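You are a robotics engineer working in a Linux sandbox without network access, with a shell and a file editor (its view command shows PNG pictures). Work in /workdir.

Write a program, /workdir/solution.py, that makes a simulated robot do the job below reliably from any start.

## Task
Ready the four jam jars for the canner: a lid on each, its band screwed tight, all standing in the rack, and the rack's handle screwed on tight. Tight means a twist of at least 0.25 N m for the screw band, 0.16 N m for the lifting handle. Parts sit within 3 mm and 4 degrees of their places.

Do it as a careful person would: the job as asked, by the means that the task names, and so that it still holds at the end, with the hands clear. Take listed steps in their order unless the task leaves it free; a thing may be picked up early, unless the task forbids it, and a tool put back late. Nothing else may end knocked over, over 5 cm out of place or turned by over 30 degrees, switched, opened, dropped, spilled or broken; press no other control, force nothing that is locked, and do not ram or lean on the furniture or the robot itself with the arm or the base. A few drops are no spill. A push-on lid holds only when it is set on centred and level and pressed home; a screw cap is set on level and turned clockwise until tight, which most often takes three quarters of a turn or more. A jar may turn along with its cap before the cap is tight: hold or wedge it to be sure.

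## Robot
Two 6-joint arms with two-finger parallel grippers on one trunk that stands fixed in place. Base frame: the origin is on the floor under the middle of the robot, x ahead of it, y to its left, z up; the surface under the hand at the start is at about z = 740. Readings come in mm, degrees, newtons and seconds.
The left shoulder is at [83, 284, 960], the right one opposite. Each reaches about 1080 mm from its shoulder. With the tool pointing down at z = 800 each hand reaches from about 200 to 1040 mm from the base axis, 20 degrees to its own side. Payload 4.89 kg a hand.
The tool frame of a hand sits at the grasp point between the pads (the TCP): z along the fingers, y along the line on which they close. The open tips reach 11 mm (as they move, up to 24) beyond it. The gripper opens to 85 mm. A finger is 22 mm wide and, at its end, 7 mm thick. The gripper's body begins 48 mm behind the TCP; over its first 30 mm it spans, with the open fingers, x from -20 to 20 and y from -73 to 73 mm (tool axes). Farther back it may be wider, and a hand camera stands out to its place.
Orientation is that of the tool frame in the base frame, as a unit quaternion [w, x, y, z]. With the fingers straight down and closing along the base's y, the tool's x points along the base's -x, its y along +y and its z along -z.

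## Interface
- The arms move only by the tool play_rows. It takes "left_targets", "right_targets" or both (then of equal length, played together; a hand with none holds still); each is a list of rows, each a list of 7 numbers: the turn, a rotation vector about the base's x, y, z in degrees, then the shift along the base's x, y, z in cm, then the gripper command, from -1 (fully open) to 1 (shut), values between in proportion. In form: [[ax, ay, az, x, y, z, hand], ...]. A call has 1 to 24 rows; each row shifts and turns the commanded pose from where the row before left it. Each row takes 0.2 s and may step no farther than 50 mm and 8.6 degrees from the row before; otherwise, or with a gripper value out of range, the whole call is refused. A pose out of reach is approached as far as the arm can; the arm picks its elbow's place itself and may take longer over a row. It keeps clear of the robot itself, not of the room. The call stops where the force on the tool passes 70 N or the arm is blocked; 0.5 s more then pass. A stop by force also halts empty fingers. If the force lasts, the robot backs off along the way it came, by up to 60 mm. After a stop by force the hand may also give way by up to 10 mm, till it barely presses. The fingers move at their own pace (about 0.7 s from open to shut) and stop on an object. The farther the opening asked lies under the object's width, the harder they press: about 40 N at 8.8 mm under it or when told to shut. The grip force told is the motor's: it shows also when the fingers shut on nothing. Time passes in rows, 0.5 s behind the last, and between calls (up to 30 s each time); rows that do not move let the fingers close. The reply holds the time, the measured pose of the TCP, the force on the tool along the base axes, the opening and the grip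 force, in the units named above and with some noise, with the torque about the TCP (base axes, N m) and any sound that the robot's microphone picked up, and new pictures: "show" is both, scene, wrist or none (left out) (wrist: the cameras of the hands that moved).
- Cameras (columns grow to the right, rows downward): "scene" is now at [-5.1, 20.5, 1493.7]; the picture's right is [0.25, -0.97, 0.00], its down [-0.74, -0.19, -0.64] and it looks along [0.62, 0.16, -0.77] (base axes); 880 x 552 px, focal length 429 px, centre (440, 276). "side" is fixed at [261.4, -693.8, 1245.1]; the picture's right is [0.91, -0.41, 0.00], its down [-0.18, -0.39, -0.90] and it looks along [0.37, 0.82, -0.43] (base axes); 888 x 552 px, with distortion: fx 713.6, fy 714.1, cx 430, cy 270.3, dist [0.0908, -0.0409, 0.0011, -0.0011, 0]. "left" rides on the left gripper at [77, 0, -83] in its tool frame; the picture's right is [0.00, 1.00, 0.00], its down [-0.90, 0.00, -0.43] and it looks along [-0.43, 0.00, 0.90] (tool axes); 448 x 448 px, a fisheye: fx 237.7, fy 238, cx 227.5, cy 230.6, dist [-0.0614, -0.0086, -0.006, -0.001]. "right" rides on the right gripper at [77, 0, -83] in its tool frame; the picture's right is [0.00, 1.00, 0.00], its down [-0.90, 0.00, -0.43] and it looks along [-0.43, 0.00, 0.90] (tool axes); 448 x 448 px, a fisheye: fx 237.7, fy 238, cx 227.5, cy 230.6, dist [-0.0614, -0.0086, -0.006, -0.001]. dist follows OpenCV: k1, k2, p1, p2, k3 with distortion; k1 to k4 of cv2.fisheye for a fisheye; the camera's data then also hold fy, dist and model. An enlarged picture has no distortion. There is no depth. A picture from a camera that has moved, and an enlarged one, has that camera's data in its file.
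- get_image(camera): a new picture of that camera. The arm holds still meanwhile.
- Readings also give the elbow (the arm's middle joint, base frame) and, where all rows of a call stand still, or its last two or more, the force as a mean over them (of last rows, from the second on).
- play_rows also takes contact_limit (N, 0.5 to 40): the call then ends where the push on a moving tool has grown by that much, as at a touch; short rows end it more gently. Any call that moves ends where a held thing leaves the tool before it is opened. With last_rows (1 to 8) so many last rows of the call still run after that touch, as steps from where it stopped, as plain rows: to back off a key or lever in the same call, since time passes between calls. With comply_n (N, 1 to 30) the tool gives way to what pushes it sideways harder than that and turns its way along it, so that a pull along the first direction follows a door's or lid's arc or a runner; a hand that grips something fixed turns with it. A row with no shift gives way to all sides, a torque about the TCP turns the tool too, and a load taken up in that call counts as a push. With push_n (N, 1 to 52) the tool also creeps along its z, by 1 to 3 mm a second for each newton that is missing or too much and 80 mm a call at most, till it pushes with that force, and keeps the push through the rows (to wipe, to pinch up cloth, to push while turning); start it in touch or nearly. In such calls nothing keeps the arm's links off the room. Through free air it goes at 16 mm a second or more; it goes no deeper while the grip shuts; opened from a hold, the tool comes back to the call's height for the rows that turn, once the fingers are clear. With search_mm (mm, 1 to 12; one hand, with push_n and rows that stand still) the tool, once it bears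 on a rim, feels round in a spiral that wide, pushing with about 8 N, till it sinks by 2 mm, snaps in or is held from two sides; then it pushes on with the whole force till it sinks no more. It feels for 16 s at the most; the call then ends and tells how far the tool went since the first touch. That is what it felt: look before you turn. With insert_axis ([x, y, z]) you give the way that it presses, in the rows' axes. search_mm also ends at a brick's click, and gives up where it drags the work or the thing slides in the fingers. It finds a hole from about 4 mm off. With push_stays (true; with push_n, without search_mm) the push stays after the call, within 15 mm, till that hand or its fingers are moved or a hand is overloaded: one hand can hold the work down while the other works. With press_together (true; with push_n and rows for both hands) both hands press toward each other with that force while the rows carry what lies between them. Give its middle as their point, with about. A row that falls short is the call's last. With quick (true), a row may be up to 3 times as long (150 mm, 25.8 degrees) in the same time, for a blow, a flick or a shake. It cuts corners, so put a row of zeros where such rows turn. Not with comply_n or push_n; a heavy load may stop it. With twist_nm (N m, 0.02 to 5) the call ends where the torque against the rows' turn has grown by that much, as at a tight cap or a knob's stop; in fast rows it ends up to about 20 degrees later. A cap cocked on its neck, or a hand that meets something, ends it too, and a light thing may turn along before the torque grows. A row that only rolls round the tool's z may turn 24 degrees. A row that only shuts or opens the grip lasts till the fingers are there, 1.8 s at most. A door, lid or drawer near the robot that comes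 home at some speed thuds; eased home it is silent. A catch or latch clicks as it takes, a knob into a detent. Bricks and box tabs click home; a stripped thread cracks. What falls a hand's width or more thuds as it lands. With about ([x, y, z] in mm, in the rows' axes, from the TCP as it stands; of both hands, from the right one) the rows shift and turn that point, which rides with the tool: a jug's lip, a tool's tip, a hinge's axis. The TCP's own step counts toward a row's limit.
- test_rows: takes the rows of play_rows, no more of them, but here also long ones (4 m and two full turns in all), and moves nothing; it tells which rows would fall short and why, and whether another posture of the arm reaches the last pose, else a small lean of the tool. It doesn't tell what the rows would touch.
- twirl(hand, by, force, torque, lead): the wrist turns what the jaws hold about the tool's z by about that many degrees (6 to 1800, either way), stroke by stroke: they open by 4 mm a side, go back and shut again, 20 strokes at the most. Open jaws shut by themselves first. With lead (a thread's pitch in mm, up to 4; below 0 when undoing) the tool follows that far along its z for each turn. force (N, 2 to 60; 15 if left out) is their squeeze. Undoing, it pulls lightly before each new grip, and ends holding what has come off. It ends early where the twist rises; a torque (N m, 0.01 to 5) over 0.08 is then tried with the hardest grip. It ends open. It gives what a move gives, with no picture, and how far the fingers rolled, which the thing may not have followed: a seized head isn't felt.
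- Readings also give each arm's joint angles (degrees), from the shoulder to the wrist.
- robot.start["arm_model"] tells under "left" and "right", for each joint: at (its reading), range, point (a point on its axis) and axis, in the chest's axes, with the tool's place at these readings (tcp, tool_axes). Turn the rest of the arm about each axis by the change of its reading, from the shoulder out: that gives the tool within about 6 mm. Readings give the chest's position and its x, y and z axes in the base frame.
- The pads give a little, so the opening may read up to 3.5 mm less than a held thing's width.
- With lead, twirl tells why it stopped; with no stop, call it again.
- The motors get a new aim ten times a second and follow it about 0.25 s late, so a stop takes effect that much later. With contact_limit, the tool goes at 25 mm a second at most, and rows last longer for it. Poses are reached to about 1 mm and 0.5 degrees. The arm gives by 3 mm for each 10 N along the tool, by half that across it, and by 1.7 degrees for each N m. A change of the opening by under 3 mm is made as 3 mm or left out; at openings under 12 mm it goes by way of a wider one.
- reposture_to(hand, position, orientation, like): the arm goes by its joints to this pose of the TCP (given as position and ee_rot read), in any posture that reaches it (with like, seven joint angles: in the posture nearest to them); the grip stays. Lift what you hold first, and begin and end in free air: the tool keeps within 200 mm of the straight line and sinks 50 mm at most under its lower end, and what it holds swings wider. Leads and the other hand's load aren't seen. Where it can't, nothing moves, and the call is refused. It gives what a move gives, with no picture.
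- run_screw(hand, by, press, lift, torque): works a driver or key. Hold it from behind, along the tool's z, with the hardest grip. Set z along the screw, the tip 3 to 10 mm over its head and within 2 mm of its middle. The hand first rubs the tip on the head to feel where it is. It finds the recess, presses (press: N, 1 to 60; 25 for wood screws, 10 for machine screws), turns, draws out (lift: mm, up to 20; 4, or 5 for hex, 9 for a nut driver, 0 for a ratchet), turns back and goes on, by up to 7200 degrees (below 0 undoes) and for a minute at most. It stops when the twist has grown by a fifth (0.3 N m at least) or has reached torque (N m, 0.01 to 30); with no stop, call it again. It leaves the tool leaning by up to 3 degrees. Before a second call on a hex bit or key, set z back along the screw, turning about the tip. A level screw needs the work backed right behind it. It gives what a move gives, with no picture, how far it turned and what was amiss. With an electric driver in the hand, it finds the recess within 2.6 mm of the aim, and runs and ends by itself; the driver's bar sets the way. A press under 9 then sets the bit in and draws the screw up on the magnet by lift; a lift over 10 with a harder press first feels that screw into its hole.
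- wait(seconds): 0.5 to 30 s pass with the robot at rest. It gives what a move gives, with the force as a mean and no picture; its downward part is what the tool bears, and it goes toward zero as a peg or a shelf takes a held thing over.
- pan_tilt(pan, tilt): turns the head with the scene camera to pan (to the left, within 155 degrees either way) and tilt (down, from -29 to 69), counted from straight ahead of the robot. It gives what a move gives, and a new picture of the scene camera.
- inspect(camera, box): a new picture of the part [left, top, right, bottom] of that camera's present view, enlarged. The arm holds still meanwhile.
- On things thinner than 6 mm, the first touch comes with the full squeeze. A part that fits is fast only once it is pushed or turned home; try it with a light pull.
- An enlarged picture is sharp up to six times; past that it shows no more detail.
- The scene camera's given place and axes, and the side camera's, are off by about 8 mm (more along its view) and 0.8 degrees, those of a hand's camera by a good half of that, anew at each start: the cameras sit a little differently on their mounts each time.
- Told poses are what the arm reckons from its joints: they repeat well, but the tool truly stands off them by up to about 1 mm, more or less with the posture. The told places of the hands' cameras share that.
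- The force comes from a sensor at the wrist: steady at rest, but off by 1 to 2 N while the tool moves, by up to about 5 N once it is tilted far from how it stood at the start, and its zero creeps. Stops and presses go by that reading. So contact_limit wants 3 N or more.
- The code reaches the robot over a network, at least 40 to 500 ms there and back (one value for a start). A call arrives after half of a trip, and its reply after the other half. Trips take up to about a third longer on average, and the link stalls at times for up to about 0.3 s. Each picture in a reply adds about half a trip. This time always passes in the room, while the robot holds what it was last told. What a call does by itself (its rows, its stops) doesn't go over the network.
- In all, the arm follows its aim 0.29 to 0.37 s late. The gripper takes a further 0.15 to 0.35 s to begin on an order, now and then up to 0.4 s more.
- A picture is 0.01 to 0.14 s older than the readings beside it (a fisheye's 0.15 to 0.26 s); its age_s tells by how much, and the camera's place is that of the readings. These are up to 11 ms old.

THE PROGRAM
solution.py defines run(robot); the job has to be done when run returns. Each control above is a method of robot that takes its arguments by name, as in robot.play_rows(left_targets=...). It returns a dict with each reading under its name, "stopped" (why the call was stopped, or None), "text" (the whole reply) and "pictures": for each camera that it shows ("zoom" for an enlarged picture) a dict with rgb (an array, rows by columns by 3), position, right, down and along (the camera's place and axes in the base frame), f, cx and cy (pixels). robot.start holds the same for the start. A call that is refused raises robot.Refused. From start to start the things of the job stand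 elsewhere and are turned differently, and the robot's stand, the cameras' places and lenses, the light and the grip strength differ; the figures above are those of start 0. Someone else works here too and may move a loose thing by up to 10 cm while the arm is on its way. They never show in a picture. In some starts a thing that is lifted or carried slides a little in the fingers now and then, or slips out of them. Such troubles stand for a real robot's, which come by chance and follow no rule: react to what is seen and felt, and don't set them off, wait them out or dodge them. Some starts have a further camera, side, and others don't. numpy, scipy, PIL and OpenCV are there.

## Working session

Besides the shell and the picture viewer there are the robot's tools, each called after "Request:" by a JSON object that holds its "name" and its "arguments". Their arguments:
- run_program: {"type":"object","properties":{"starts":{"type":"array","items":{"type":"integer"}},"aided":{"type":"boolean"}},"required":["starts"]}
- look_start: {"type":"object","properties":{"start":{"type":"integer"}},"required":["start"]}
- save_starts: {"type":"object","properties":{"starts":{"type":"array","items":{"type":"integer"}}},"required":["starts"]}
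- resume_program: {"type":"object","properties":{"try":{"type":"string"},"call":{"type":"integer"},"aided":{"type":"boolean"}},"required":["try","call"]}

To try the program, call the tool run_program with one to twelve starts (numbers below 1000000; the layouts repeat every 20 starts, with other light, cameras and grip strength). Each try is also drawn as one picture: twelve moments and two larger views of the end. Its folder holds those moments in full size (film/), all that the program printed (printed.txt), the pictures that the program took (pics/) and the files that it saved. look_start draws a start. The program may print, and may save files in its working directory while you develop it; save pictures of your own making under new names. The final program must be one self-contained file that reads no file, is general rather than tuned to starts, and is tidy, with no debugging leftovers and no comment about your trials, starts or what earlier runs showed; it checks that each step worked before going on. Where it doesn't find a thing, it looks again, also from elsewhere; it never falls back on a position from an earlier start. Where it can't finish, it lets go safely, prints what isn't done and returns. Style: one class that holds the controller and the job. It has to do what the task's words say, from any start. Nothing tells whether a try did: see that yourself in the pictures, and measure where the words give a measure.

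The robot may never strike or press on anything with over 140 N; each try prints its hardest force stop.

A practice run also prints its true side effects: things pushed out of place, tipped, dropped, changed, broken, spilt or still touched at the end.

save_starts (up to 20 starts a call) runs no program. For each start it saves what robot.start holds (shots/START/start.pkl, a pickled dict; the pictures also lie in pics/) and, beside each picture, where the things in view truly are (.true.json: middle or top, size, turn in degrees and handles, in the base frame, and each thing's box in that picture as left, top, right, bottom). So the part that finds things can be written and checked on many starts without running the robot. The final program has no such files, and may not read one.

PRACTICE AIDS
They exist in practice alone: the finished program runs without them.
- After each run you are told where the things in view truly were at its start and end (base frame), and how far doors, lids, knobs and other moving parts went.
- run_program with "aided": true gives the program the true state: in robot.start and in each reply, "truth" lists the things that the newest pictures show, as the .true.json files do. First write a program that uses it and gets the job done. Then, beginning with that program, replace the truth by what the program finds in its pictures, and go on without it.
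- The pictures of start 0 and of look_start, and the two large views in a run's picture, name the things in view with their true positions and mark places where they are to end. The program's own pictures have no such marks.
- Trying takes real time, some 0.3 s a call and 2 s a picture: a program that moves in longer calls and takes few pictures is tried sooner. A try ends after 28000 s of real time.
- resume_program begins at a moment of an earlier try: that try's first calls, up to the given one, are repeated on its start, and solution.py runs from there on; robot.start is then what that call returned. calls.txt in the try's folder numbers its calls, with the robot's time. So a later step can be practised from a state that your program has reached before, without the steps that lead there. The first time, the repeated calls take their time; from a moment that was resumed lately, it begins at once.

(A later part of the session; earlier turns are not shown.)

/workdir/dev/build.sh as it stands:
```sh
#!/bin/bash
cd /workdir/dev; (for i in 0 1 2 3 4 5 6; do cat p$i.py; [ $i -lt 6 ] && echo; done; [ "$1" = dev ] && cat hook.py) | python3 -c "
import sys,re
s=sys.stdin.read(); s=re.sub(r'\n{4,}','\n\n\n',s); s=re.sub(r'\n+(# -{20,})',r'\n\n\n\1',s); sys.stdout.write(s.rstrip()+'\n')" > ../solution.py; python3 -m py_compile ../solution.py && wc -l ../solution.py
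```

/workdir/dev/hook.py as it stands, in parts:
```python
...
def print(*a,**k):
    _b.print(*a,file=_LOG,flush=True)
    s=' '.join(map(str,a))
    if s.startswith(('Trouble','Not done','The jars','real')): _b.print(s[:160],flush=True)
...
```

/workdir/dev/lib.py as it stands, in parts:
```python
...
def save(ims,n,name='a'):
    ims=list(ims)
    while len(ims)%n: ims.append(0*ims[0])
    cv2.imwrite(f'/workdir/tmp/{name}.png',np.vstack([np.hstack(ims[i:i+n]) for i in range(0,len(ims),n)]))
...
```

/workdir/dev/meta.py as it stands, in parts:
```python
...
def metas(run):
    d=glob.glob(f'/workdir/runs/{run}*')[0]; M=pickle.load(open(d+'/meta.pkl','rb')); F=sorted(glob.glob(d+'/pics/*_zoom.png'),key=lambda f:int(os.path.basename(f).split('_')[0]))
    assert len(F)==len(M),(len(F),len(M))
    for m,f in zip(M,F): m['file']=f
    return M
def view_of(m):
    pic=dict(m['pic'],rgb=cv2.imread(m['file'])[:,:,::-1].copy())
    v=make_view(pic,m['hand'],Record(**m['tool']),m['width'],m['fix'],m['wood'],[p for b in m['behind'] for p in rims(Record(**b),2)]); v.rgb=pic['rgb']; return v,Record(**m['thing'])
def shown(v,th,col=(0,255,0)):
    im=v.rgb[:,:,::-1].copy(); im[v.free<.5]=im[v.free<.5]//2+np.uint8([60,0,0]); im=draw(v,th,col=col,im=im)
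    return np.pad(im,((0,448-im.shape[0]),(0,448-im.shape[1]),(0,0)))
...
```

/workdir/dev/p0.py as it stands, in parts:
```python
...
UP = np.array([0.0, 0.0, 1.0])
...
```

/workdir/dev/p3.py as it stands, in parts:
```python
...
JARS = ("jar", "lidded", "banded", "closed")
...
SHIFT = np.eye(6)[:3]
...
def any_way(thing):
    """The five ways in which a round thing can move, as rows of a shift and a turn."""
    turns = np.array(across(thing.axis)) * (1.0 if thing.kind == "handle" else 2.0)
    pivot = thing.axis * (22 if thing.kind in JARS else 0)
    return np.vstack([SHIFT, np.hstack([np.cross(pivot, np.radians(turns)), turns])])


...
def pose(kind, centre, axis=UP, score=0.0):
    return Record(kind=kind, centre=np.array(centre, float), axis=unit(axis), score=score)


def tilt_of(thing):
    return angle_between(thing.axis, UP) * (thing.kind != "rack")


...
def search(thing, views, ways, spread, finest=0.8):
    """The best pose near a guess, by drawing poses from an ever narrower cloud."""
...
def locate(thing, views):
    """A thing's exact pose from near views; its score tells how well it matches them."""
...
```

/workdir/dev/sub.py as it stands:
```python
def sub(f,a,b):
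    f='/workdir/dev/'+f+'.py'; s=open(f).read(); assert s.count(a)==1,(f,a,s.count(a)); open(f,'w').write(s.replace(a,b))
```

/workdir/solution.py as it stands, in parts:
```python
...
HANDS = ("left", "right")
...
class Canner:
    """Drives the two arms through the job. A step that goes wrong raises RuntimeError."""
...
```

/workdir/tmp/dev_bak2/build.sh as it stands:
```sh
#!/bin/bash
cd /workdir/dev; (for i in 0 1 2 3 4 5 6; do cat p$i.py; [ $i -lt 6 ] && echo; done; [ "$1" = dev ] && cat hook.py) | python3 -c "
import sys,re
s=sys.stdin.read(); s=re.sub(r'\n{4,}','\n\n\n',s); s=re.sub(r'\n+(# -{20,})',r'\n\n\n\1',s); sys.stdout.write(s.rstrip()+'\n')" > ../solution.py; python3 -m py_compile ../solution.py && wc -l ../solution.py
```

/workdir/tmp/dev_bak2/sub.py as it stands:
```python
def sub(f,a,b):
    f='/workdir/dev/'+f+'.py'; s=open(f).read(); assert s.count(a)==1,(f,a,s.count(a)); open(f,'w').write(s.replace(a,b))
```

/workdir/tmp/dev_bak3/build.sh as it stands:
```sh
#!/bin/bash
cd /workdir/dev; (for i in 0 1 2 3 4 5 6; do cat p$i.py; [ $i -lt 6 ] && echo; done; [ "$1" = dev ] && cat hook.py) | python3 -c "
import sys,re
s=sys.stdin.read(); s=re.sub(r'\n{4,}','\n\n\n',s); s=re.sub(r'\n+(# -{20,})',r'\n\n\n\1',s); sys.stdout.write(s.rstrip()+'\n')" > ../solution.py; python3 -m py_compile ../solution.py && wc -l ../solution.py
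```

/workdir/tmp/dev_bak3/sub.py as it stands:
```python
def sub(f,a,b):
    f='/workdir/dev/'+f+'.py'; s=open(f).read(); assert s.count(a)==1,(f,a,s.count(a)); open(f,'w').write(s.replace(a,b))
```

```bash
cd /workdir && grep -n -A200 "FIT_HANDLE" runs/020_start228/log.txt | cut -c1-200 | grep -v "    turn" | head -80; for s in 222 224 226 229 230 231 232; do echo "== $s"; grep -A200 "FIT_HANDLE" runs/020_start$s/log.txt | grep -v "    turn" | cut -c1-170; done
```

```text
207:1096 #606 FIT_HANDLE 
208-1106 #611   look r handle[ 674.7 -275.8  810.5] t0 s0.80 d [ 0.5 -0.4  2.1] n3  ERR[-0.3  0.2  0.5]/t0
209-1116 #618   grip r w 32.0 tilt 0 off [-0.5  0.7  0.3] F [0.8, 0.1, 0.6]
210-1116 #619   ref [ 0.  -0.7 -0.7] 0.2deg s0.60  TRUE[-0.5 -0.  -0.5]/t1
211-1123 #622   look r rack[561.9 139.9 740. ] t0 s0.80 d [-1.1  0.6  0. ] n1  ERR[-1.1  0.9  0. ]/t0
212-1123 #623   load r handle slide [-0.4  0.   0.5] 0.2deg s0.60/0.60  ['0.60']  TRUE[-0.5 -0.9 -0.4]/t1
213-1135 #628   lower r handle 8.4 F [1.2, 0.2, 0.9] touch
214-1141 #633   lower r handle 8.4 F [1.4, 0.6, 0.8] touch
215-1145 #636   lower r handle 8.6 F [1.3, 0.3, 0.2] touch
216-1152 #641   lower r handle 8.3 F [1.3, 0.6, 0.9] touch
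217-1156 #644   lower r handle 8.4 F [1.5, 0.4, 0.8] touch
218-1162 #649   lower r handle 8.2 F [1.1, 0.4, 0.3] touch
219-1168 #654   lower r handle 8.4 F [0.9, 0.0, 0.9] touch
220-1174 #659   lower r handle 8.6 F [1.0, 0.8, 0.7] touch
221-1180 #664   lower r handle 8.3 F [0.8, 0.6, 1.1] touch
222-1186 #669   lower r handle 8.5 F [1.1, 0.6, 0.5] touch
223-1192 #674   lower r handle 8.5 F [1.0, 0.9, 0.9] touch
224-1199 #679   lower r handle 8.9 F [1.4, 0.3, 0.5] touch
225-1205 #684   lower r handle 8.5 F [0.8, 0.1, 1.0] touch
226-1206 #685 RAISED [('step', 1631), ('fit_handle', 1596), ('find_stud', 1577)] ['rack[561.9 139.9 740. ] t0 s0.80']
227-Trouble: the handle does not go onto the stud
228-1213 #688   load r handle slide [-2.8  0.6  0.8] 2.9deg s0.60/0.60 USED ['0.32', '0.60', '0.60']  TRUE[-2.8  0.6 -0.5]/t3
229-1220 #692   lower r handle -1.3 F [0.9, 0.8, 0.5] touch
230-1225 #696   look r handle[331.9 175.2 801.5] t0 s0.86 d [-0.1  1.2 -0. ] n1  ERR[-0.1  0.2  0.5]/t0
231-1271 #723 stock missing [] 
232-     rack[562.3 142.8 740. ] t0 s1.10
233-     closed[513.6 176.4 792.6] t6 s1.62
234-     closed[604.2 183.7 791.6] t6 s1.56
235-     closed[520.4  95.6 789.9] t6 s1.46
236-     closed[611.8 101.6 790. ] t5 s1.34
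237-     handle[327.6 173.  801.5] t3 s0.68
238:1271 #723 FIT_HANDLE 
239-1291 #727   look r handle[331.9 175.1 801.5] t0 s0.82 d [4.3 2.1 0. ] n3  ERR[-0.1  0.1  0.5]/t0
240-1301 #733   grip r w 32.0 tilt 0 off [ 0.1 -0.1 -0.4] F [0.7, 0.1, 0.9]
241-1301 #734   ref [ 0.   0.  -0.2] 0.1deg s0.66  TRUE[ 0.1  0.3 -0.5]/t0
242-1307 #737   look r rack[562.2 139.  740. ] t0 s0.67 d [-0.2 -3.8  0. ] n1  ERR[-0.8  0.   0. ]/t0
243-1307 #738   load r handle slide [-0.2  0.   0.3] 0.0deg s0.66/0.60  ['0.60']  TRUE[ 0.4  0.9 -0.5]/t0
244-1316 #742   lower r handle 0.7 F [0.9, 1.0, 0.9] touch
264-1406 #783   look r handle[561.6 139.  822.6] t0 s0.51 d [-0.5 -0.   0.6] n1  ERR[-0.4 -0.   0.6]/t0
265-The jars are ready for the canner.
266-real 1807 s, cpu 156, clock 1411, MB 436
== 222
1063 #597 FIT_HANDLE 
1067 #601   look r handle[668.7 -42.5 810.5] t0 s0.78 d [ 1.1 -0.5  2.2] n3  ERR[0.7 1.6 0.5]/t0
1077 #608   grip r w 31.6 tilt 0 off [0.  0.1 0.2] F [0.0, 0.4, -0.7]
1077 #609   ref [-0.4  0.  -0.1] 0.3deg s0.68  TRUE[-1.6 -0.1 -0.5]/t0
1082 #612   look r rack[598.1 113.2 740. ] t0 s0.71 d [-0.   1.1  0. ] n1  ERR[0.1 1.2 0. ]/t0
1082 #613   load r handle slide [-0.4  0.1  0.4] 0.1deg s0.68/0.50  ['0.50', '0.51', '0.51']  TRUE[-1.2 -0.1 -0.2]/t0
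1097 #618   lower r handle 0.4 F [3.0, -1.1, -1.7] touch
1182 #656   look r handle[597.6 113.5 822.9] t0 s0.46 d [-0.5  0.3  0.9] n1  ERR[-0.4  1.5  0.9]/t0
The jars are ready for the canner.
real 1513 s, cpu 133, clock 1186, MB 438
== 224
1076 #595 FIT_HANDLE 
1086 #600   look r handle[ 806.9 -324.5  810.5] t0 s0.84 d [0.3 0.2 2.3] n3  ERR[-0.1  0.5  0.5]/t0
1097 #607   grip r w 31.2 tilt 0 off [ 1.   0.4 -0.7] F [0.3, 0.1, 0.5]
1097 #608   ref [ 0.3 -0.5 -0.2] 0.1deg s0.63  TRUE[-0.2 -0.3 -0.5]/t0
1103 #611   look r rack[753.2 135.7 740. ] t0 s0.86 d [0.9 0.4 0. ] n1  ERR[1.2 0.7 0. ]/t0
1103 #612   load r handle slide [ 0.  -0.1  0. ] 0.0deg s0.63/0.60  ['0.60']  TRUE[ 0.5 -1.  -0.3]/t1
1113 #615   lower r handle 8.4 F [0.4, 0.3, 0.8] touch
1119 #620   lower r handle 8.1 F [-0.1, -0.3, 1.0] touch
1123 #623   lower r handle 8.6 F [0.1, 0.3, 0.6] touch
1130 #628   lower r handle 8.3 F [0.5, 0.2, 0.9] touch
1134 #631   lower r handle 8.4 F [0.4, -0.7, 1.4] touch
1138 #634   lower r handle 8.5 F [0.6, 0.2, 0.7] touch
1145 #639   lower r handle 0.1 F [-3.6, 0.3, -1.3] touch
1234 #679   look r handle[751.9 135.3 823.6] t0 s0.64 d [-1.3 -0.4  1.6] n1  ERR[-1.1  0.3  1.6]/t0
The jars are ready for the canner.
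real 1585 s, cpu 130, clock 1239, MB 436
== 226
1224 #616 FIT_HANDLE 
1224 #616 SET_ASIDE 
1237 #621   look r handle[ 925.  -220.9  810.5] t0 s0.85 d [-2.  -0.7  4. ] n3  ERR[-0.   0.1  0.5]/t0
1249 #627   grip r w 32.0 tilt 0 off [ 0.1 -0.   0.1] F [-1.1, -0.9, 0.3]
1249 #628   ref [ 0.4 -0.2 -0.2] 0.1deg s0.67  TRUE[-0.  -0.1  0.5]/t0
1256 #631   load r handle slide [-0.1 -0.1  0.5] 0.1deg s0.67/0.63  ['0.63']  TRUE[-0.1  0.3  0.2]/t1
1263 #635   lower r handle -0.0 F [-1.5, -0.4, 0.3] touch
1269 #639   look r handle[548.3  89.8 801.5] t0 s0.81 d [ 0.3 -0.2 -0. ] n1  ERR[-0.7 -0.2  0.5]/t0
1269 #639 FIT_HANDLE 
1277 #642   look l handle[548.5  89.7 801.5] t0 s0.85 d [ 0.1 -0.1  0. ] n1  ERR[-0.5 -0.3  0.5]/t0
1284 #646   grip l w 32.0 tilt 0 off [-0.1 -0.  -0.6] F [0.9, -0.2, 0.5]
1284 #647   ref [ 0.1 -0.1  0.4] 0.1deg s0.67  TRUE[-0.2  0.7 -0.5]/t0
1290 #650   look l rack[811.9 248.4 740. ] t0 s0.74 d [-0.9  0.8  0. ] n1  ERR[-0.1 -0.6  0. ]/t0
1290 #651   load l handle slide [ 0.  -0.2  0.3] 0.0deg s0.67/0.43  ['0.43', '0.46', '0.45']  TRUE[-0.4  0.7  0.1]/t0
1305 #656   lower l handle 0.5 F [0.6, 0.1, 0.2] touch
1396 #691   look l handle[810.5 248.8 825. ] t0 s0.59 d [-1.4  0.4  3. ] n1  ERR[-1.5 -0.2  3. ]/t0
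The jars are ready for the canner.
real 1664 s, cpu 135, clock 1400, MB 437
== 229
1198 #703 FIT_HANDLE 
1204 #707   look r handle[ 486.5 -268.9  810.5] t0 s0.78 d [ 0.4 -0.7  2.4] n3  ERR[ 0.5 -0.9  0.5]/t0
1213 #712   grip r w 31.6 tilt 0 off [-0.1  0.5  0.5] F [-0.3, -0.1, 0.3]
1213 #713   ref [-0.  -0.2 -0.5] 0.1deg s0.61  TRUE[-0.   0.4  0.5]/t0
1220 #716   look r rack[548.7 187.4 740. ] t0 s0.73 d [-0.1 -0.7  0. ] n1  ERR[-0.3  0.4  0. ]/t0
1220 #717   load r handle slide [-0.2 -0.1  0.8] 0.1deg s0.61/0.55  ['0.55']  TRUE[0.6 0.2 0.7]/t0
1232 #722   lower r handle 0.4 F [0.8, -0.9, 0.0] touch
1316 #760   look r handle[548.5 186.7 823.2] t0 s0.70 d [-0.2 -0.7  1.2] n1  ERR[-0.5 -0.3  1.2]/t0
The jars are ready for the canner.
real 1778 s, cpu 117, clock 1320, MB 437
== 230
1223 #591 FIT_HANDLE 
1229 #595   look r handle[593.1 -59.4 810.5] t0 s0.79 d [0.7 0.8 2.2] n3  ERR[0.1 0.6 0.5]/t0
1241 #602   grip r w 31.5 tilt 0 off [-0.2  0.7 -0.4] F [0.2, -0.8, 0.3]
1241 #603   ref [ 0.5 -0.6 -0.4] 0.1deg s0.57  TRUE[ 0.5 -1.1 -0.5]/t0
1248 #606   look r rack[442. 125. 740.] t0 s0.73 d [-0.2 -0.4  0. ] n1  ERR[1. 0. 0.]/t0
1248 #607   load r handle slide [-0.2 -0.1  0.3] 0.2deg s0.57/0.68  ['0.68']  TRUE[ 0.7 -0.2  0.2]/t0
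1261 #612   lower r handle 8.3 F [0.3, 0.0, 0.4] touch
1268 #617   lower r handle 8.2 F [-0.1, -0.7, -0.1] touch
1273 #620   lower r handle 8.3 F [0.0, -0.4, 0.0] touch
1280 #625   lower r handle 8.3 F [-0.2, -0.3, -0.4] touch
1287 #630   lower r handle 8.4 F [-0.2, -0.6, -0.2] touch
1295 #635   lower r handle 0.2 F [-0.7, 1.1, -0.3] touch
1388 #672   look r handle[441.1 125.  823.2] t0 s0.51 d [-0.9  0.   1.2] n1  ERR[-0.9  0.   1.2]/t0
The jars are ready for the canner.
real 1666 s, cpu 135, clock 1393, MB 435
== 231
1104 #605 FIT_HANDLE 
1110 #609   look r handle[ 685.5 -356.   810.5] t0 s0.85 d [-0.  -0.2  2.4] n3  ERR[-0.5  0.   0.5]/t0
1120 #616   grip r w 31.7 tilt 0 off [-0.4  0.6 -0.1] F [-0.3, 0.2, 0.5]
1120 #617   ref [ 0.   0.  -0.1] 0.4deg s0.66  TRUE[-0.5 -0.5 -0.5]/t0
1126 #620   look r rack[569.7  98.7 740. ] t0 s0.76 d [0.3 0.  0. ] n1  ERR[-0.3  0.7  0. ]/t0
1126 #621   load r handle slide [-0.3 -0.   0.3] 0.3deg s0.66/0.52  ['0.52', '0.53', '0.53']  TRUE[-0.7 -0.5  0.2]/t0
1139 #626   lower r handle 0.1 F [3.7, 0.8, -2.3] touch
1228 #665   look r handle[569.4  98.4 821.9] t0 s0.50 d [-0.3 -0.3 -0.1] n1  ERR[-0.6  0.4 -0.1]/t0
The jars are ready for the canner.
real 1587 s, cpu 133, clock 1233, MB 436
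== 232
1084 #583 FIT_HANDLE 
1092 #588   look r handle[ 514.8 -365.5  810.5] t0 s0.80 d [-0.8  1.5  4. ] n3  ERR[-0.1  0.4  0.5]/t0
1102 #594   grip r w 32.0 tilt 0 off [ 0.5 -0.2 -0.2] F [0.0, 0.0, 0.1]
1102 #595   ref [0.1 0.1 0.2] 0.3deg s0.63  TRUE[-0.1 -0.3 -0.5]/t0
1108 #598   look r rack[624.6  82.4 740. ] t0 s0.73 d [ 0.  -0.4  0. ] n1  ERR[0.6 0.4 0. ]/t0
1108 #599   load r handle slide [ 0.1 -0.1  0.2] 0.1deg s0.63/0.54  ['0.54']  TRUE[ 0.8 -0.3 -0.5]/t0
1120 #604   lower r handle 8.8 F [-0.7, 0.3, 0.2] touch
1127 #609   lower r handle 8.7 F [0.0, 0.2, -0.2] touch
1134 #614   lower r handle 0.5 F [-1.1, -0.8, -0.8] touch
1230 #656   look r handle[623.8  82.6 822.8] t0 s0.56 d [-0.7  0.2  0.8] n1  ERR[-0.2  0.6  0.8]/t0
The jars are ready for the canner.
real 1553 s, cpu 116, clock 1234, MB 437
```

```bash
cd /workdir && for s in 228 230 231; do echo "== $s"; grep -n -B7 -A18 "RAISED" runs/020_start$s/log.txt | grep -v "    turn" | cut -c1-330 | head -60; done
```

```text
== 228
93- 525 #287   look l band[351.6  -3.8 821.8] t0 s1.64 d [0.5 0.2 1.8] n1  ERR[0.6 0.2 1.8]/t0
94- 529 #289 TO_RACK 
95- 536 #292   look l closed[351.1  -4.  781. ] t0 s1.54 d [-0.5 -0.2  0. ] n1  ERR[ 0.1  0.  -0. ]/t0
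96- 543 #295   grip l w 56.8 tilt 0 off [-0.2  0.1 -0.3] F [0.8, 0.1, 1.2]
97- 543 #296   ref [ 0.7 -0.6  0.2] 1.2deg s1.24  TRUE[-0.1 -0.1  0. ]/t0
98- 545 #297    STOP stopped in row 4 (left hand): the held thing left the tool; the commanded pose is now the measured one
99: 545 #297 RAISED [('step', 1621), ('to_rack', 1559), ('bring', 1424), ('fetch', 1333), ('line', 1031), ('follow', 1027), ('play', 1017)] ['closed[351.1  -4.  781. ] t0 s1.54']
100-Trouble: the closed jar slipped out of the left hand
101- 594 #325 stock missing [] 
102-     rack[562.3 142.  740. ] t0 s1.43
103-     closed[351.7  -1.9 781.4] t1 s1.88
104-     closed[605.6 184.2 792. ] t6 s1.60
105-     jar[630.3 350.7 787.8] t6 s1.63
106-     jar[669.3 617.7 788.7] t4 s1.48
107-     lid[582.6 -84.1 765.4] t4 s1.61
108-     lid[ 671.8 -174.9  767.1] t4 s1.59
109-     band[797.9 369.  761.9] t3 s1.74
110-     band[ 503.6 -111.1  756.6] t17 s1.63
111-     handle[ 674.2 -275.5  808.4] t0 s1.14
112- 594 #325 TO_RACK 
113- 620 #329   look r closed[350.4  -3.2 781. ] t0 s1.62 d [-1.3 -1.3 -0.4] n3  ERR[-0.6  0.8 -0. ]/t0
114- 632 #336   grip r w 56.4 tilt 0 off [-0.1 -0.2  0.9] F [1.0, 0.2, 0.3]
115- 632 #337   ref [ 0.5 -0.2  1.3] 1.4deg s1.29  TRUE[ 0.6 -0.1 -0. ]/t0
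116- 636 #340   look r rack[561.7 138.2 740. ] t0 s1.70 d [-0.6 -3.7  0. ] n1  ERR[-1.3 -0.8  0. ]/t0
117- 636 #341   load r closed slide [-0.7  0.   0.2] 0.4deg s1.29/1.32  ['1.32']  TRUE[ 0.2  0.4 -0.1]/t1
--
219-1168 #654   lower r handle 8.4 F [0.9, 0.0, 0.9] touch
220-1174 #659   lower r handle 8.6 F [1.0, 0.8, 0.7] touch
221-1180 #664   lower r handle 8.3 F [0.8, 0.6, 1.1] touch
222-1186 #669   lower r handle 8.5 F [1.1, 0.6, 0.5] touch
223-1192 #674   lower r handle 8.5 F [1.0, 0.9, 0.9] touch
224-1199 #679   lower r handle 8.9 F [1.4, 0.3, 0.5] touch
225-1205 #684   lower r handle 8.5 F [0.8, 0.1, 1.0] touch
226:1206 #685 RAISED [('step', 1631), ('fit_handle', 1596), ('find_stud', 1577)] ['rack[561.9 139.9 740. ] t0 s0.80']
227-Trouble: the handle does not go onto the stud
228-1213 #688   load r handle slide [-2.8  0.6  0.8] 2.9deg s0.60/0.60 USED ['0.32', '0.60', '0.60']  TRUE[-2.8  0.6 -0.5]/t3
229-1220 #692   lower r handle -1.3 F [0.9, 0.8, 0.5] touch
230-1225 #696   look r handle[331.9 175.2 801.5] t0 s0.86 d [-0.1  1.2 -0. ] n1  ERR[-0.1  0.2  0.5]/t0
231-1271 #723 stock missing [] 
232-     rack[562.3 142.8 740. ] t0 s1.10
233-     closed[513.6 176.4 792.6] t6 s1.62
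234-     closed[604.2 183.7 791.6] t6 s1.56
235-     closed[520.4  95.6 789.9] t6 s1.46
236-     closed[611.8 101.6 790. ] t5 s1.34
237-     handle[327.6 173.  801.5] t3 s0.68
238-1271 #723 FIT_HANDLE 
239-1291 #727   look r handle[331.9 175.1 801.5] t0 s0.82 d [4.3 2.1 0. ] n3  ERR[-0.1  0.1  0.5]/t0
240-1301 #733   grip r w 32.0 tilt 0 off [ 0.1 -0.1 -0.4] F [0.7, 0.1, 0.9]
241-1301 #734   ref [ 0.   0.  -0.2] 0.1deg s0.66  TRUE[ 0.1  0.3 -0.5]/t0
242-1307 #737   look r rack[562.2 139.  740. ] t0 s0.67 d [-0.2 -3.8  0. ] n1  ERR[-0.8  0.   0. ]/t0
243-1307 #738   load r handle slide [-0.2  0.   0.3] 0.0deg s0.66/0.60  ['0.60']  TRUE[ 0.4  0.9 -0.5]/t0
244-1316 #742   lower r handle 0.7 F [0.9, 1.0, 0.9] touch
== 230
106- 699 #338   grip r w 48.3 tilt 0 off [ 0.4 -0.   0.1] F [-0.4, -0.4, 0.1]
107- 699 #339   ref [-1.1  0.   1.4] 3.8deg s0.81  TRUE[0.  0.2 0. ]/t0
108- 705 #342   look r jar[303.6 -66.3 781. ] t0 s1.48 d [0.  0.5 0. ] n1  ERR[ 0.6 -0.3 -0. ]/t0
109- 705 #343   load r lid slide [-0.2 -0.   0.2] 1.0deg s0.81/0.72  ['0.72']  TRUE[-0.1 -0.1 -0.1]/t1
110- 712 #347   lower r lid 0.6 F [-0.2, -0.4, -0.1] touch
111- 717 #351   look r lid[303.5 -66.7 822.5] t0 s1.41 d [-0.1 -0.4  0.5] n1  ERR[0.5 0.3 0.5]/t0
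112- 717 #351 PUT_ON band
113: 731 #356 RAISED [('step', 1625), ('put_on', 1511), ('bring', 1424), ('fetch', 1325), ('look', 1160)] ['band[ 449.8 -241.1  762. ] t0 s0.13', 'band[ 452.2 -240.5  760.9] t36 s0.48', 'band[ 454.6 -239.9  759.3] t36 s0.44', 'band[ 449.1 -249.8  763. ] t0 s0.12', 'band[ 455.1 -246.   759.4] t144 s0.46']
114-Trouble: the band is not where it was
115- 790 #385 stock missing [] 
116-     rack[440.4 123.6 740. ] t0 s1.28
117-     closed[444.1  57.1 790.6] t3 s1.65
118-     closed[506.5 129.1 789. ] t4 s1.29
119-     lidded[303.7 -69.  781. ] t1 s1.53
120-     jar[730.5 206.1 769.2] t88 s1.22
121-     lid[ 532.8 -225.8  764. ] t4 s1.57
122-     band[648.4 569.4 758.4] t1 s1.85
123-     band[ 382.8 -266.   749.9] t1 s1.33
124-     handle[592.4 -60.2 808.3] t0 s1.05
125- 790 #385 PUT_ON band
126- 820 #389   look r band[ 382.4 -263.2  748.5] t0 s1.46 d [-0.4  2.8 -1.4] n3  ERR[ 0.4  0.8 -0.5]/t0
127- 831 #394   grip r w 56.5 tilt 0 off [ 0.1 -0.2  0.3] F [0.2, -0.7, 0.2]
128- 831 #395   ref [-0.4 -0.  -1. ] 0.1deg s1.08  TRUE[ 0.9 -0.1 -0.5]/t0
129- 836 #398   look r lidded[303.8 -66.5 781. ] t0 s1.37 d [0.1 2.5 0. ] n1  ERR[ 0.8 -0.5 -0. ]/t0
130- 836 #399   load r band slide [ 0.4  0.  -0.1] 0.2deg s1.08/1.12  ['1.12']  TRUE[ 0.1 -0.5 -1.2]/t0
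131- 845 #403   lower r band -0.4 F [-0.6, -0.5, 0.5] touch
== 231
74- 407 #220   lower r lid 0.3 F [-0.2, 0.3, -0.1] touch
75- 412 #224   look r lid[302.6  -3.3 822.9] t0 s1.43 d [-0.2 -0.9  0.9] n1  ERR[-0.4 -0.3  0.9]/t0
76- 412 #224 PUT_ON band
77- 422 #229   look l band[464.9 579.8 755.6] t11 s1.54 d [ 1.   2.1 -0.8] n3  ERR[-0.1  0.8  0.6]/t11
78- 432 #236   grip l w 56.8 tilt 9 off [-0.3 -0.5  0.1] F [0.9, -0.3, 0.5]
79- 432 #237   ref [-0.   0.3 -0.2] 0.0deg s1.28  TRUE[-0.8  0.1  0.4]/t11
80- 439 #240   look l lidded[305.9  -0.1 781.9] t5 s1.26 d [3.1 2.3 0.9] n1  ERR[2.9 1.9 0.9]/t0
81: 439 #240 RAISED [('step', 1625), ('put_on', 1511), ('bring', 1432)] ['lidded[305.9  -0.1 781.9] t5 s1.26']
82-Trouble: the jar does not stand upright
83- 444 #243   load l band slide [-0.1 -0.2  0. ] 0.1deg s1.28/1.30  ['1.30']  TRUE[-0.2  0.4  0.8]/t1
84- 451 #247   lower l band 2.0 F [0.5, -0.6, 1.4] touch
85- 455 #251   look l band[ 364.1 -226.7  748.5] t0 s1.47 d [ 0.1 -0.7 -0. ] n1  ERR[ 0.1 -0.7 -0.5]/t0
86- 497 #277 stock missing [] 
87-     rack[570.2 100.6 740. ] t0 s1.50
88-     closed[615.5  56.1 791. ] t4 s1.71
89-     lidded[303.9  -2.3 781.3] t1 s1.63
90-     jar[748.5 234.2 788.2] t1 s1.46
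91-     jar[400.2 237.  769.1] t89 s1.16
92-     lid[ 513.7 -139.3  765.7] t4 s1.63
93-     lid[ 599.7 -234.3  766.8] t7 s1.59
94-     band[675.1 587.  757. ] t18 s1.54
95-     band[ 460.7 -403.7  759.1] t19 s1.42
96-     band[ 363.2 -225.5  752.6] t1 s1.34
97-     handle[ 685.5 -355.7  808.1] t1 s0.99
98- 497 #277 PUT_ON band
99- 530 #282   look l band[ 363.6 -227.1  748.5] t0 s1.51 d [ 0.4 -1.6 -4.1] n3  ERR[-0.4 -1.1 -0.5]/t0
```

```bash
cd /workdir && cat dev/meta.py; python3 dev/meta.py 020_start231 240
```

```text
exec(open('/workdir/dev/lib.py').read())
import json
def metas(run):
    d=glob.glob(f'/workdir/runs/{run}*')[0]; M=pickle.load(open(d+'/meta.pkl','rb')); F=sorted(glob.glob(d+'/pics/*_zoom.png'),key=lambda f:int(os.path.basename(f).split('_')[0]))
    assert len(F)==len(M),(len(F),len(M))
    for m,f in zip(M,F): m['file']=f
    return M
def view_of(m):
    pic=dict(m['pic'],rgb=cv2.imread(m['file'])[:,:,::-1].copy())
    v=make_view(pic,m['hand'],Record(**m['tool']),m['width'],m['fix'],m['wood'],[p for b in m['behind'] for p in rims(Record(**b),2)]); v.rgb=pic['rgb']; return v,Record(**m['thing'])
def shown(v,th,col=(0,255,0)):
    im=v.rgb[:,:,::-1].copy(); im[v.free<.5]=im[v.free<.5]//2+np.uint8([60,0,0]); im=draw(v,th,col=col,im=im)
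    return np.pad(im,((0,448-im.shape[0]),(0,448-im.shape[1]),(0,0)))
if __name__=='__main__':
    M=metas(sys.argv[1]); ims=[]
    for m in M:
        if m['n'] in map(int,sys.argv[2:]):
            v,th=view_of(m); f=locate(th,[v]); print(m['n'],th.kind,th.centre,f.centre-th.centre,'%.1f'%angle_between(f.axis,th.axis),'%.2f'%f.score,m['wood'])
            ims+= [shown(v,f)]
    save(ims,min(4,len(ims)))
240 lidded [302.83  -2.35 781.  ] [3.11 2.27 0.88] 5.2 1.26 [5.18 0.35 0.01]
```

View /workdir/tmp/a.png

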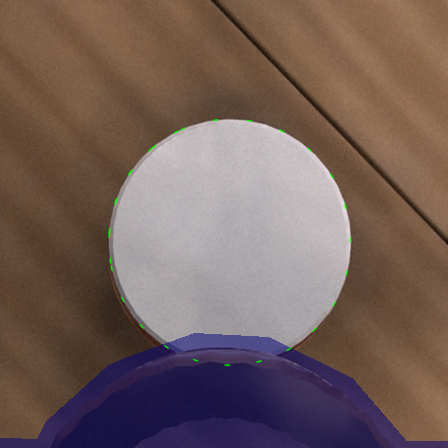

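```bash
cd /workdir && cat > dev/c22.py <<'EOF'
import sys; sys.path.insert(0,'/workdir/dev')
from meta import *
for run in sys.argv[1:]:
    for m in metas(run):
        th=Record(**m['thing'])
        if th.kind in JARS and tilt_of(th)<0.1 and np.linalg.norm(th.centre-m['tool']['place'])>60 and (m['behind'] or th.kind!='jar'):
            v,th=view_of(m)
            best=search(th,[v],any_way(th),4,0.5); level=search(pose(th.kind,th.centre,UP),[v],SHIFT,4,0.5)
            if best.score-level.score>0.03: print(run,m['n'],th.kind,len(m['behind']),'free %.2f t%.1f level %.2f'%(best.score,tilt_of(best),level.score))
EOF
time python3 dev/c22.py 020_start231 020_start222 020_start224 020_start230
```

```text
020_start231 92 jar 1 free 1.52 t2.3 level 1.47
020_start231 216 jar 1 free 1.51 t2.1 level 1.48
020_start231 240 lidded 1 free 1.26 t6.0 level 1.04
020_start231 302 banded 0 free 1.32 t0.5 level 1.29
020_start231 474 closed 0 free 1.69 t0.5 level 1.62
020_start231 605 closed 0 free 1.67 t0.7 level 1.62
020_start222 114 lidded 1 free 1.53 t1.4 level 1.47
020_start222 160 closed 0 free 1.66 t0.6 level 1.63
020_start222 178 closed 0 free 1.71 t1.5 level 1.65
020_start222 275 lidded 1 free 1.49 t2.4 level 1.38
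020_start222 402 lidded 1 free 1.48 t1.7 level 1.45
020_start224 130 jar 1 free 1.56 t1.8 level 1.50
020_start224 260 jar 1 free 1.57 t2.5 level 1.51
020_start224 284 lidded 1 free 1.45 t1.9 level 1.28
020_start224 385 jar 1 free 1.57 t2.4 level 1.52
020_start224 409 lidded 1 free 1.37 t1.1 level 1.33
020_start224 470 closed 0 free 1.69 t1.9 level 1.60
020_start224 529 lidded 1 free 0.84 t8.1 level 0.75
020_start224 595 closed 0 free 1.68 t1.8 level 1.64
020_start230 114 lidded 1 free 1.49 t1.1 level 1.34
020_start230 241 lidded 1 free 1.30 t2.6 level 1.22
020_start230 304 closed 0 free 1.70 t1.5 level 1.67
020_start230 342 jar 1 free 1.53 t1.5 level 1.48
real	0m21.107s
user	0m20.432s
sys	0m0.345s
```

```bash
cd /workdir && cat > dev/c23.py <<'EOF'
import sys; sys.path.insert(0,'/workdir/dev')
from meta import *
ims=[]
for a in sys.argv[1:]:
    run,ns=a.split(':')
    for m in metas(run):
        if str(m['n']) in ns.split(','):
            v,th=view_of(m); level=search(pose(th.kind,th.centre,UP),[v],SHIFT,4,0.5); f=locate(th,[v])
            T=[x for x in m['truth'] if x['name']=='jam jar']; x=min(T,key=lambda x:np.linalg.norm(np.array(x['centre'])-th.centre))
            print(run,m['n'],'level',level.centre-x['centre'],'%.2f'%level.score,'locate',f.centre-x['centre'],'%.2f'%f.score,'prior',th.centre-x['centre'])
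            ims+=[shown(v,level)]
save(ims,min(4,len(ims)))
EOF
python3 dev/c23.py 020_start231:240 020_start224:284,529 020_start230:241
```

```text
020_start231 240 level [ 0.6  -0.48 -0.45] 1.04 locate [2.94 1.92 0.88] 1.26 prior [-0.17 -0.35 -0.  ]
020_start224 284 level [-0.1   0.42  1.51] 1.28 locate [ 0.36  0.15 -0.  ] 1.28 prior [-0.32  0.24 -0.  ]
020_start224 529 level [ 0.01  0.74 -0.69] 0.75 locate [-0.36  0.59 -0.  ] 0.75 prior [-0.15  0.8  -0.  ]
020_start230 241 level [ 1.27 -0.66  0.57] 1.22 locate [ 1.31 -0.65 -0.  ] 1.22 prior [ 0.37  0.51 -0.  ]
```

View /workdir/tmp/a.png

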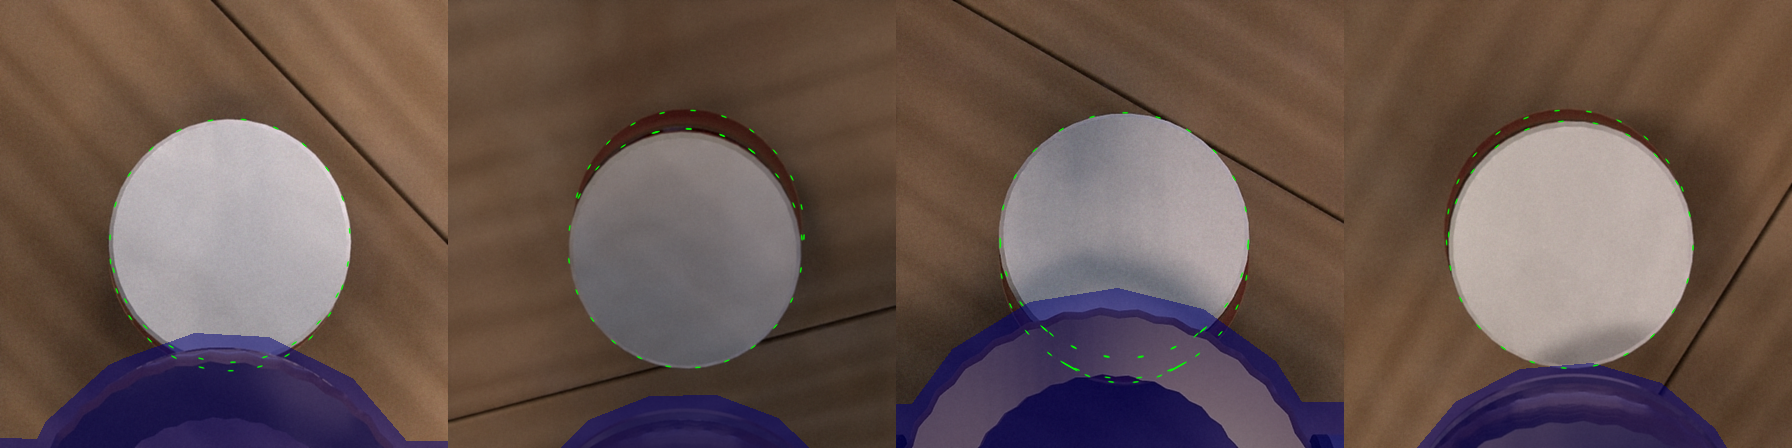

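```bash
cd /workdir && ls dev; for f in dev/x*.py; do echo "== $f"; cat $f; done | head -60; sed -n 450,460p runs/018_start211/calls.txt | cut -c1-200; sed -n 274,282p runs/012_start0/calls.txt | cut -c1-200
```

```text
a1.py
a2.py
a3.py
a4.py
base.py
build.sh
c1.py
c10.py
c11.py
c12.py
c13.py
c14.py
c15.py
c2.py
c20.py
c21.py
c22.py
c23.py
c3.py
c4.py
c5.py
c6.py
c7.py
c8.py
c9.py
ds.py
e1.py
e2.py
e3.py
e4.py
e5.py
e6.py
e7.py
e8.py
hook.py
lay.py
lib.py
m2.py
m3.py
m4.py
m5.py
meta.py
mont.py
o.py
p0.py
p1.py
p2.py
p3.py
p4.py
p5.py
p6.py
raw.py
sub.py
t1.py
t2.py
t3.py
v.py
v2.py
v3.py
x1.py
x2.py
x3.py
x4.py
== dev/x1.py
def run(robot):
    c=Canner(robot); np.set_printoptions(precision=1,suppress=True,linewidth=200)
    for h in HANDS: print(h,c.tool(h).place,c.tool(h).axes.round(2).tolist(),c.readings[h+'_joint angles'],c.readings[h+'_elbow'],posture(h,c.tool(h)).margin)
    def test(h,goal):
        t=c.tool(h); rows=[[*map(float,turn_vector(goal.axes@t.axes.T)),*map(float,(goal.place-t.place)/10),-1]]
        r=robot.test_rows(**{h+'_targets':rows}); return r
    room=Record(floor=np.full((1,1),TABLE),space=np.full((1,1,1),999.))
    first=True
    for z in (860,836):
      for yaw in range(-180,180,30):
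        g=frame([371,-163,z],down(yaw)); r=test('left',g)
        if first: print({k:v for k,v in r.items() if k!='pictures'}); first=False
        gap=clearance('left',frame([g.place],g.axes),hull(57,71),room,[],c.tool('right'))
        print(z,yaw,'roll %.0f margin %.0f'%(posture('left',g).roll,posture('left',g).margin),gap,r['text'][:260].replace('\n',' | '))
== dev/x2.py
import pickle,re
def run(robot):
    c=Canner(robot); rng=np.random.default_rng(1); log=[]
    def test(h,goal):
        t=c.tool(h); rows=[[*map(float,turn_vector(goal.axes@t.axes.T)),*map(float,(goal.place-t.place)/10),-1]]
        return robot.test_rows(**{h+'_targets':rows})['text']
    for holder in HANDS:
        w=OTHER[holder]; s=SIDE[holder]
        c.park(w); c.park(holder)
        for place,az in (((380,160*s,930),-100*s),((380,160*s,930),-160*s),((380,0,930),-90*s),((380,0,930),-135*s),((330,-100*s,930),-70*s),((500,100*s,930),-45*s)):
            z=unit(heading(az)-0.16*UP); x=unit(UP-z*z[2]); g=frame(place,np.stack([x,np.cross(z,x),z],-1))
            try: c.travel(holder,g)
            except RuntimeError as e: print(holder,place,az,e,test(holder,g)[:150]); continue
            for i in range(45):
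                tilt=turn(rng.normal(0,8,3)*[1,1,0])
                goal=frame(g.place+rng.normal(0,1,3)*[90,90,40]+[0,60*s,90],tilt@down(rng.uniform(-100,100)))
                log.append((holder,vars(c.tool(holder)),vars(c.tool(w)),vars(goal),test(w,goal)))
        c.park(holder)
    # one arm against the body
    for h in HANDS:
        s=SIDE[h]
        for i in range(120):
            az=rng.uniform(-180,180); z=unit(heading(az)-rng.choice([0.16,0.3,1,5])*UP); x=unit(UP-z*z[2])
            goal=frame([rng.uniform(200,450),rng.uniform(-250,400)*s,rng.uniform(780,900)],np.stack([x,np.cross(z,x),z],-1))
            if posture(h,goal).margin>0: log.append((None,h,vars(c.tool(h)),vars(goal),test(h,goal)))
    pickle.dump(log,open('log.pkl','wb')); print(len(log))
== dev/x3.py
def run(robot):
    c=Canner(robot); np.set_printoptions(precision=1,suppress=True,linewidth=200); h='left'
    c.opening[h]=0
    def rep(tag):
        r=c.call('get_image',camera='left'); t=c.tool(h)
        L=min((x for x in r['truth'] if x['name']=='jar lid'),key=lambda x:np.linalg.norm(np.array(x['centre'])-t.place))
        print(tag,c.readings['clock'],t.place,'w',c.width(h),c.readings[h+'_grasp_force'],'lid in tool',(np.array(L['centre'])-t.place)@t.axes,L.get('tilt'))
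    rep('start'); c.grip(h,0); rep('hard')
    try:
        c.line(h,shifted(c.tool(h),35*UP),9); rep('lift')
        for k in range(3):
            c.line(h,frame([400,0,890],c.tool(h).axes),40); rep('over')
            c.line(h,frame([616,-40,840],c.tool(h).axes),40); rep('back')
    except RuntimeError as e: print(e); rep('end')
== dev/x4.py
import pickle
def run(robot):
450 908.6 s play_rows
451 909.0 s get_image
452 911.8 s play_rows
453 912.1 s get_image
454 915.0 s play_rows
455 915.5 s get_image
456 942.1 s play_rows
457 946.4 s play_rows
458 946.8 s inspect
459 949.7 s play_rows
460 950.9 s play_rows
274 550.5 s get_image
275 553.3 s play_rows
276 553.6 s get_image
277 556.4 s play_rows
278 556.8 s get_image
279 579.5 s play_rows
280 579.9 s inspect
281 582.5 s play_rows
282 583.8 s play_rows
```

```bash
cd /workdir && python3 - <<'EOF'
import sys; sys.path.insert(0,'dev')
from sub import sub
sub('p3','''            if level.score > best.score - 0.1 or thing.kind in JARS and abs(best.axis[2]) > 0.995:
''','''            # From above, a jar's tilt hardly shows.
            doubt = 0.3 if thing.kind in JARS and (tilt_of(thing) < 0.1 or abs(best.axis[2]) > 0.995) else 0.1
            if level.score > best.score - doubt:
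''')
sub('p6','lidded=0.7, jar=0.65, lid=0.9','lidded=0.55, jar=0.65, lid=0.9')
EOF
grep -n -A14 "stock" runs/012_start0/printed.txt | cut -c1-120 | tail -34; grep -n -A14 "stock" runs/018_start211/log.txt | cut -c1-120 | sed -n 1,200p | grep -B1 -A12 "#455"
```

```text
3: 101 #57 stock missing [] 
4-     rack[680.   75.5 740. ] t0 s1.55
5-     jar[749.7 423.6 788. ] t3 s1.55
6-     jar[723.6 550.7 788.8] t5 s1.55
7-     jar[477.9 579.1 788.8] t3 s1.36
8-     jar[490.2 264.2 788.2] t3 s1.25
9-     lid[ 530.4 -224.7  764.2] t6 s1.51
10-     lid[ 530.2 -134.2  767. ] t7 s1.49
11-     lid[ 620.7 -224.   765.8] t1 s1.49
12-     lid[ 620.4 -133.9  766.9] t1 s1.48
13-     band[554.1 417.4 759.3] t1 s1.66
14-     band[685.7 220.3 756.4] t15 s1.48
15-     band[ 704.5 -183.5  760.4] t4 s1.46
16-     band[ 452.8 -172.9  756. ] t16 s1.36
17-     handle[ 685.5 -303.2  807.5] t1 s0.98
--
81: 556 #278 stock missing [] 
82-     rack[680.4  75.6 740. ] t0 s1.51
83-     closed[726.5 123.7 790.5] t7 s1.42
84-     jar[723.9 550.6 788.3] t4 s1.68
85-     jar[749.8 424.1 787.8] t1 s1.67
86-     jar[303.3  -2.6 780.5] t1 s1.33
87-     lid[ 530.6 -224.8  765.4] t5 s1.62
88-     lid[ 620.9 -224.3  765.2] t5 s1.59
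89-     lid[382.3 -19.8 738.1] t10 s0.90
90-     band[685.9 220.5 756.5] t15 s1.57
91-     band[ 704.8 -183.6  760.4] t4 s1.55
92-     band[ 452.5 -173.2  755.9] t18 s1.46
93-     handle[ 685.7 -303.4  807.7] t0 s1.05
94- 556 #278 PUT_ON lid
95- 580 #280   look r lid[ 530.7 -224.   766. ] t0 s1.36 d [0.1 0.8 0.6] n1  ERR[-1.3  1.   0. ]/t0
--
155: 915 #455 stock missing [] 
156-     rack[564.1  94.2 740. ] t0 s1.41
157-     closed[610.7  49.2 790.2] t3 s1.63
158-     closed[520.6 138.3 788.8] t6 s1.20
159-     lidded[299.7 -11.  779.7] t1 s1.29
160-     jar[397.5 239.7 767.6] t89 s1.14
161-     lid[ 602.  -235.2  764.9] t7 s1.30
162-     band[ 560.7 -306.   756.2] t1 s1.64
163-     band[260.5 -84.3 753.4] t30 s1.21
164-     handle[ 693.4 -356.7  810.9] t1 s0.95
165- 915 #455 PUT_ON band
166- 946 #458   look l band[259.1 -74.3 757.5] t0 s1.10 d [-1.4 10.1  4.1] n2  ERR[-1.9 -0.3  8.5]/t180
167- 954 #462 RAISED [('step', 1559), ('put_on', 1456), ('bring', 1369), ('fetch', 1279), ('take', 1253), ('close_on', 1
168-Trouble: the left hand met something on its way in
169:1008 #490 stock missing [] 
170-     rack[563.6  95.1 740. ] t0 s1.35
171-     closed[610.6  49.3 789.5] t2 s1.66
172-     closed[519.4 138.3 788.7] t6 s1.21
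173-     lidded[299.8 -10.6 780.5] t1 s1.27
174-     jar[397.8 239.6 767.4] t91 s1.12
175-     lid[ 602.1 -235.4  765.3] t7 s1.33
176-     band[ 560.8 -306.   755.8] t2 s1.66
177-     band[260.1 -84.5 753.1] t30 s1.21
```

```bash
cd /workdir && cat > dev/x5.py <<'EOF'

_run=run
def run(robot):
    pics={}
    for h in HANDS:
        r=robot.get_image(camera=h); pics[h]=r['pictures'][h]
    class R:
        def __getattr__(s,n): return getattr(robot,n)
    R.start={**robot.start,**r,'pictures':pics}
    init=Canner.__init__
    def i(c,rb):
        init(c,rb); c.wanted.update(WANTED)
    Canner.__init__=i
    global _LIMIT
    _LIMIT=r['clock']+SPAN
    _run(R())
EOF
dev/build.sh dev; cp solution.py tmp/sol_dev.py; (cat tmp/sol_dev.py; cat dev/x5.py; echo "WANTED=dict(closed=1,jar=3,lid=3,band=3); SPAN=1100") > solution.py
```

```text
1770 ../solution.py
```

Request:
{"name": "resume_program", "arguments": {"try": "012_start0", "call": 278, "aided": true}}

```text
start 0: the program crashed; ended at 558 s after 2 calls; force stops 0; side effects: none; picture: runs/021_start0/film.png
truly, at the start (base frame, mm): canning rack middle [683.0, 73.0, 756.0], turned 179.0 degrees; jam jar middle [479.0, 579.0, 790.0], turned -28.0 degrees; jar lid middle [532.0, -135.0, 766.0], turned -90.0 degrees; jam jar middle [749.0, 424.0, 790.0], turned 97.0 degrees; jar lid middle [532.0, -225.0, 766.0], turned -90.0 degrees; jam jar middle [491.0, 266.0, 790.0], turned -162.0 degrees; jar lid middle [622.0, -135.0, 766.0], turned -90.0 degrees; jam jar middle [724.0, 549.0, 790.0], turned 29.0 degrees; jar lid middle [622.0, -225.0, 766.0], turned -90.0 degrees; screw band middle [554.0, 418.0, 758.0], turned 82.0 degrees; screw band middle [684.0, 221.0, 756.0], turned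 45.0 degrees; screw band middle [455.0, -173.0, 757.0], turned -5.0 degrees; screw band middle [706.0, -185.0, 758.0], turned 53.0 degrees; lifting handle middle [686.0, -305.0, 810.0], turned -122.0 degrees; jar board middle [617.0, 407.0, 744.0], turned -91.0 degrees; lid board middle [622.0, -225.0, 750.0], turned -90.0 degrees
truly, at the end (base frame, mm): canning rack middle [683.0, 73.0, 756.0], turned 179.0 degrees; jam jar middle [304.0, -1.0, 781.0], turned -103.0 degrees; jar lid middle [390.0, -23.0, 745.0], turned -138.0 degrees; jam jar middle [749.0, 424.0, 790.0], turned 97.0 degrees; jar lid middle [532.0, -225.0, 766.0], turned -90.0 degrees; jam jar middle [730.0, 118.0, 789.0], turned -179.0 degrees; jar lid middle [730.0, 118.0, 830.0], turned -37.0 degrees; jam jar middle [724.0, 549.0, 790.0], turned 29.0 degrees; jar lid middle [622.0, -225.0, 766.0], turned -90.0 degrees; screw band middle [730.0, 118.0, 828.0], turned -139.0 degrees; screw band middle [684.0, 221.0, 756.0], turned 45.0 degrees; screw band middle [455.0, -173.0, 757.0], turned -5.0 degrees; screw band middle [706.0, -185.0, 758.0], turned 53.0 degrees; lifting handle middle [686.0, -305.0, 810.0], turned -122.0 degrees; jar board middle [617.0, 407.0, 744.0], turned -91.0 degrees; canning leaflet middle [892.0, 90.0, 873.0], turned -90.0 degrees
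Traceback (most recent call last):
  File "solution.py", line 1785, in run
    _LIMIT=r['clock']+SPAN
           ~^^^^^^^^^
KeyError: 'clock'
```

```bash
cd /workdir && sed -i "s/    class R:/    r=robot.wait(seconds=0.5)\n    class R:/" dev/x5.py && (cat tmp/sol_dev.py; cat dev/x5.py; echo "WANTED=dict(closed=1,jar=3,lid=3,band=3); SPAN=1100") > solution.py
```

```text
(no output)
```

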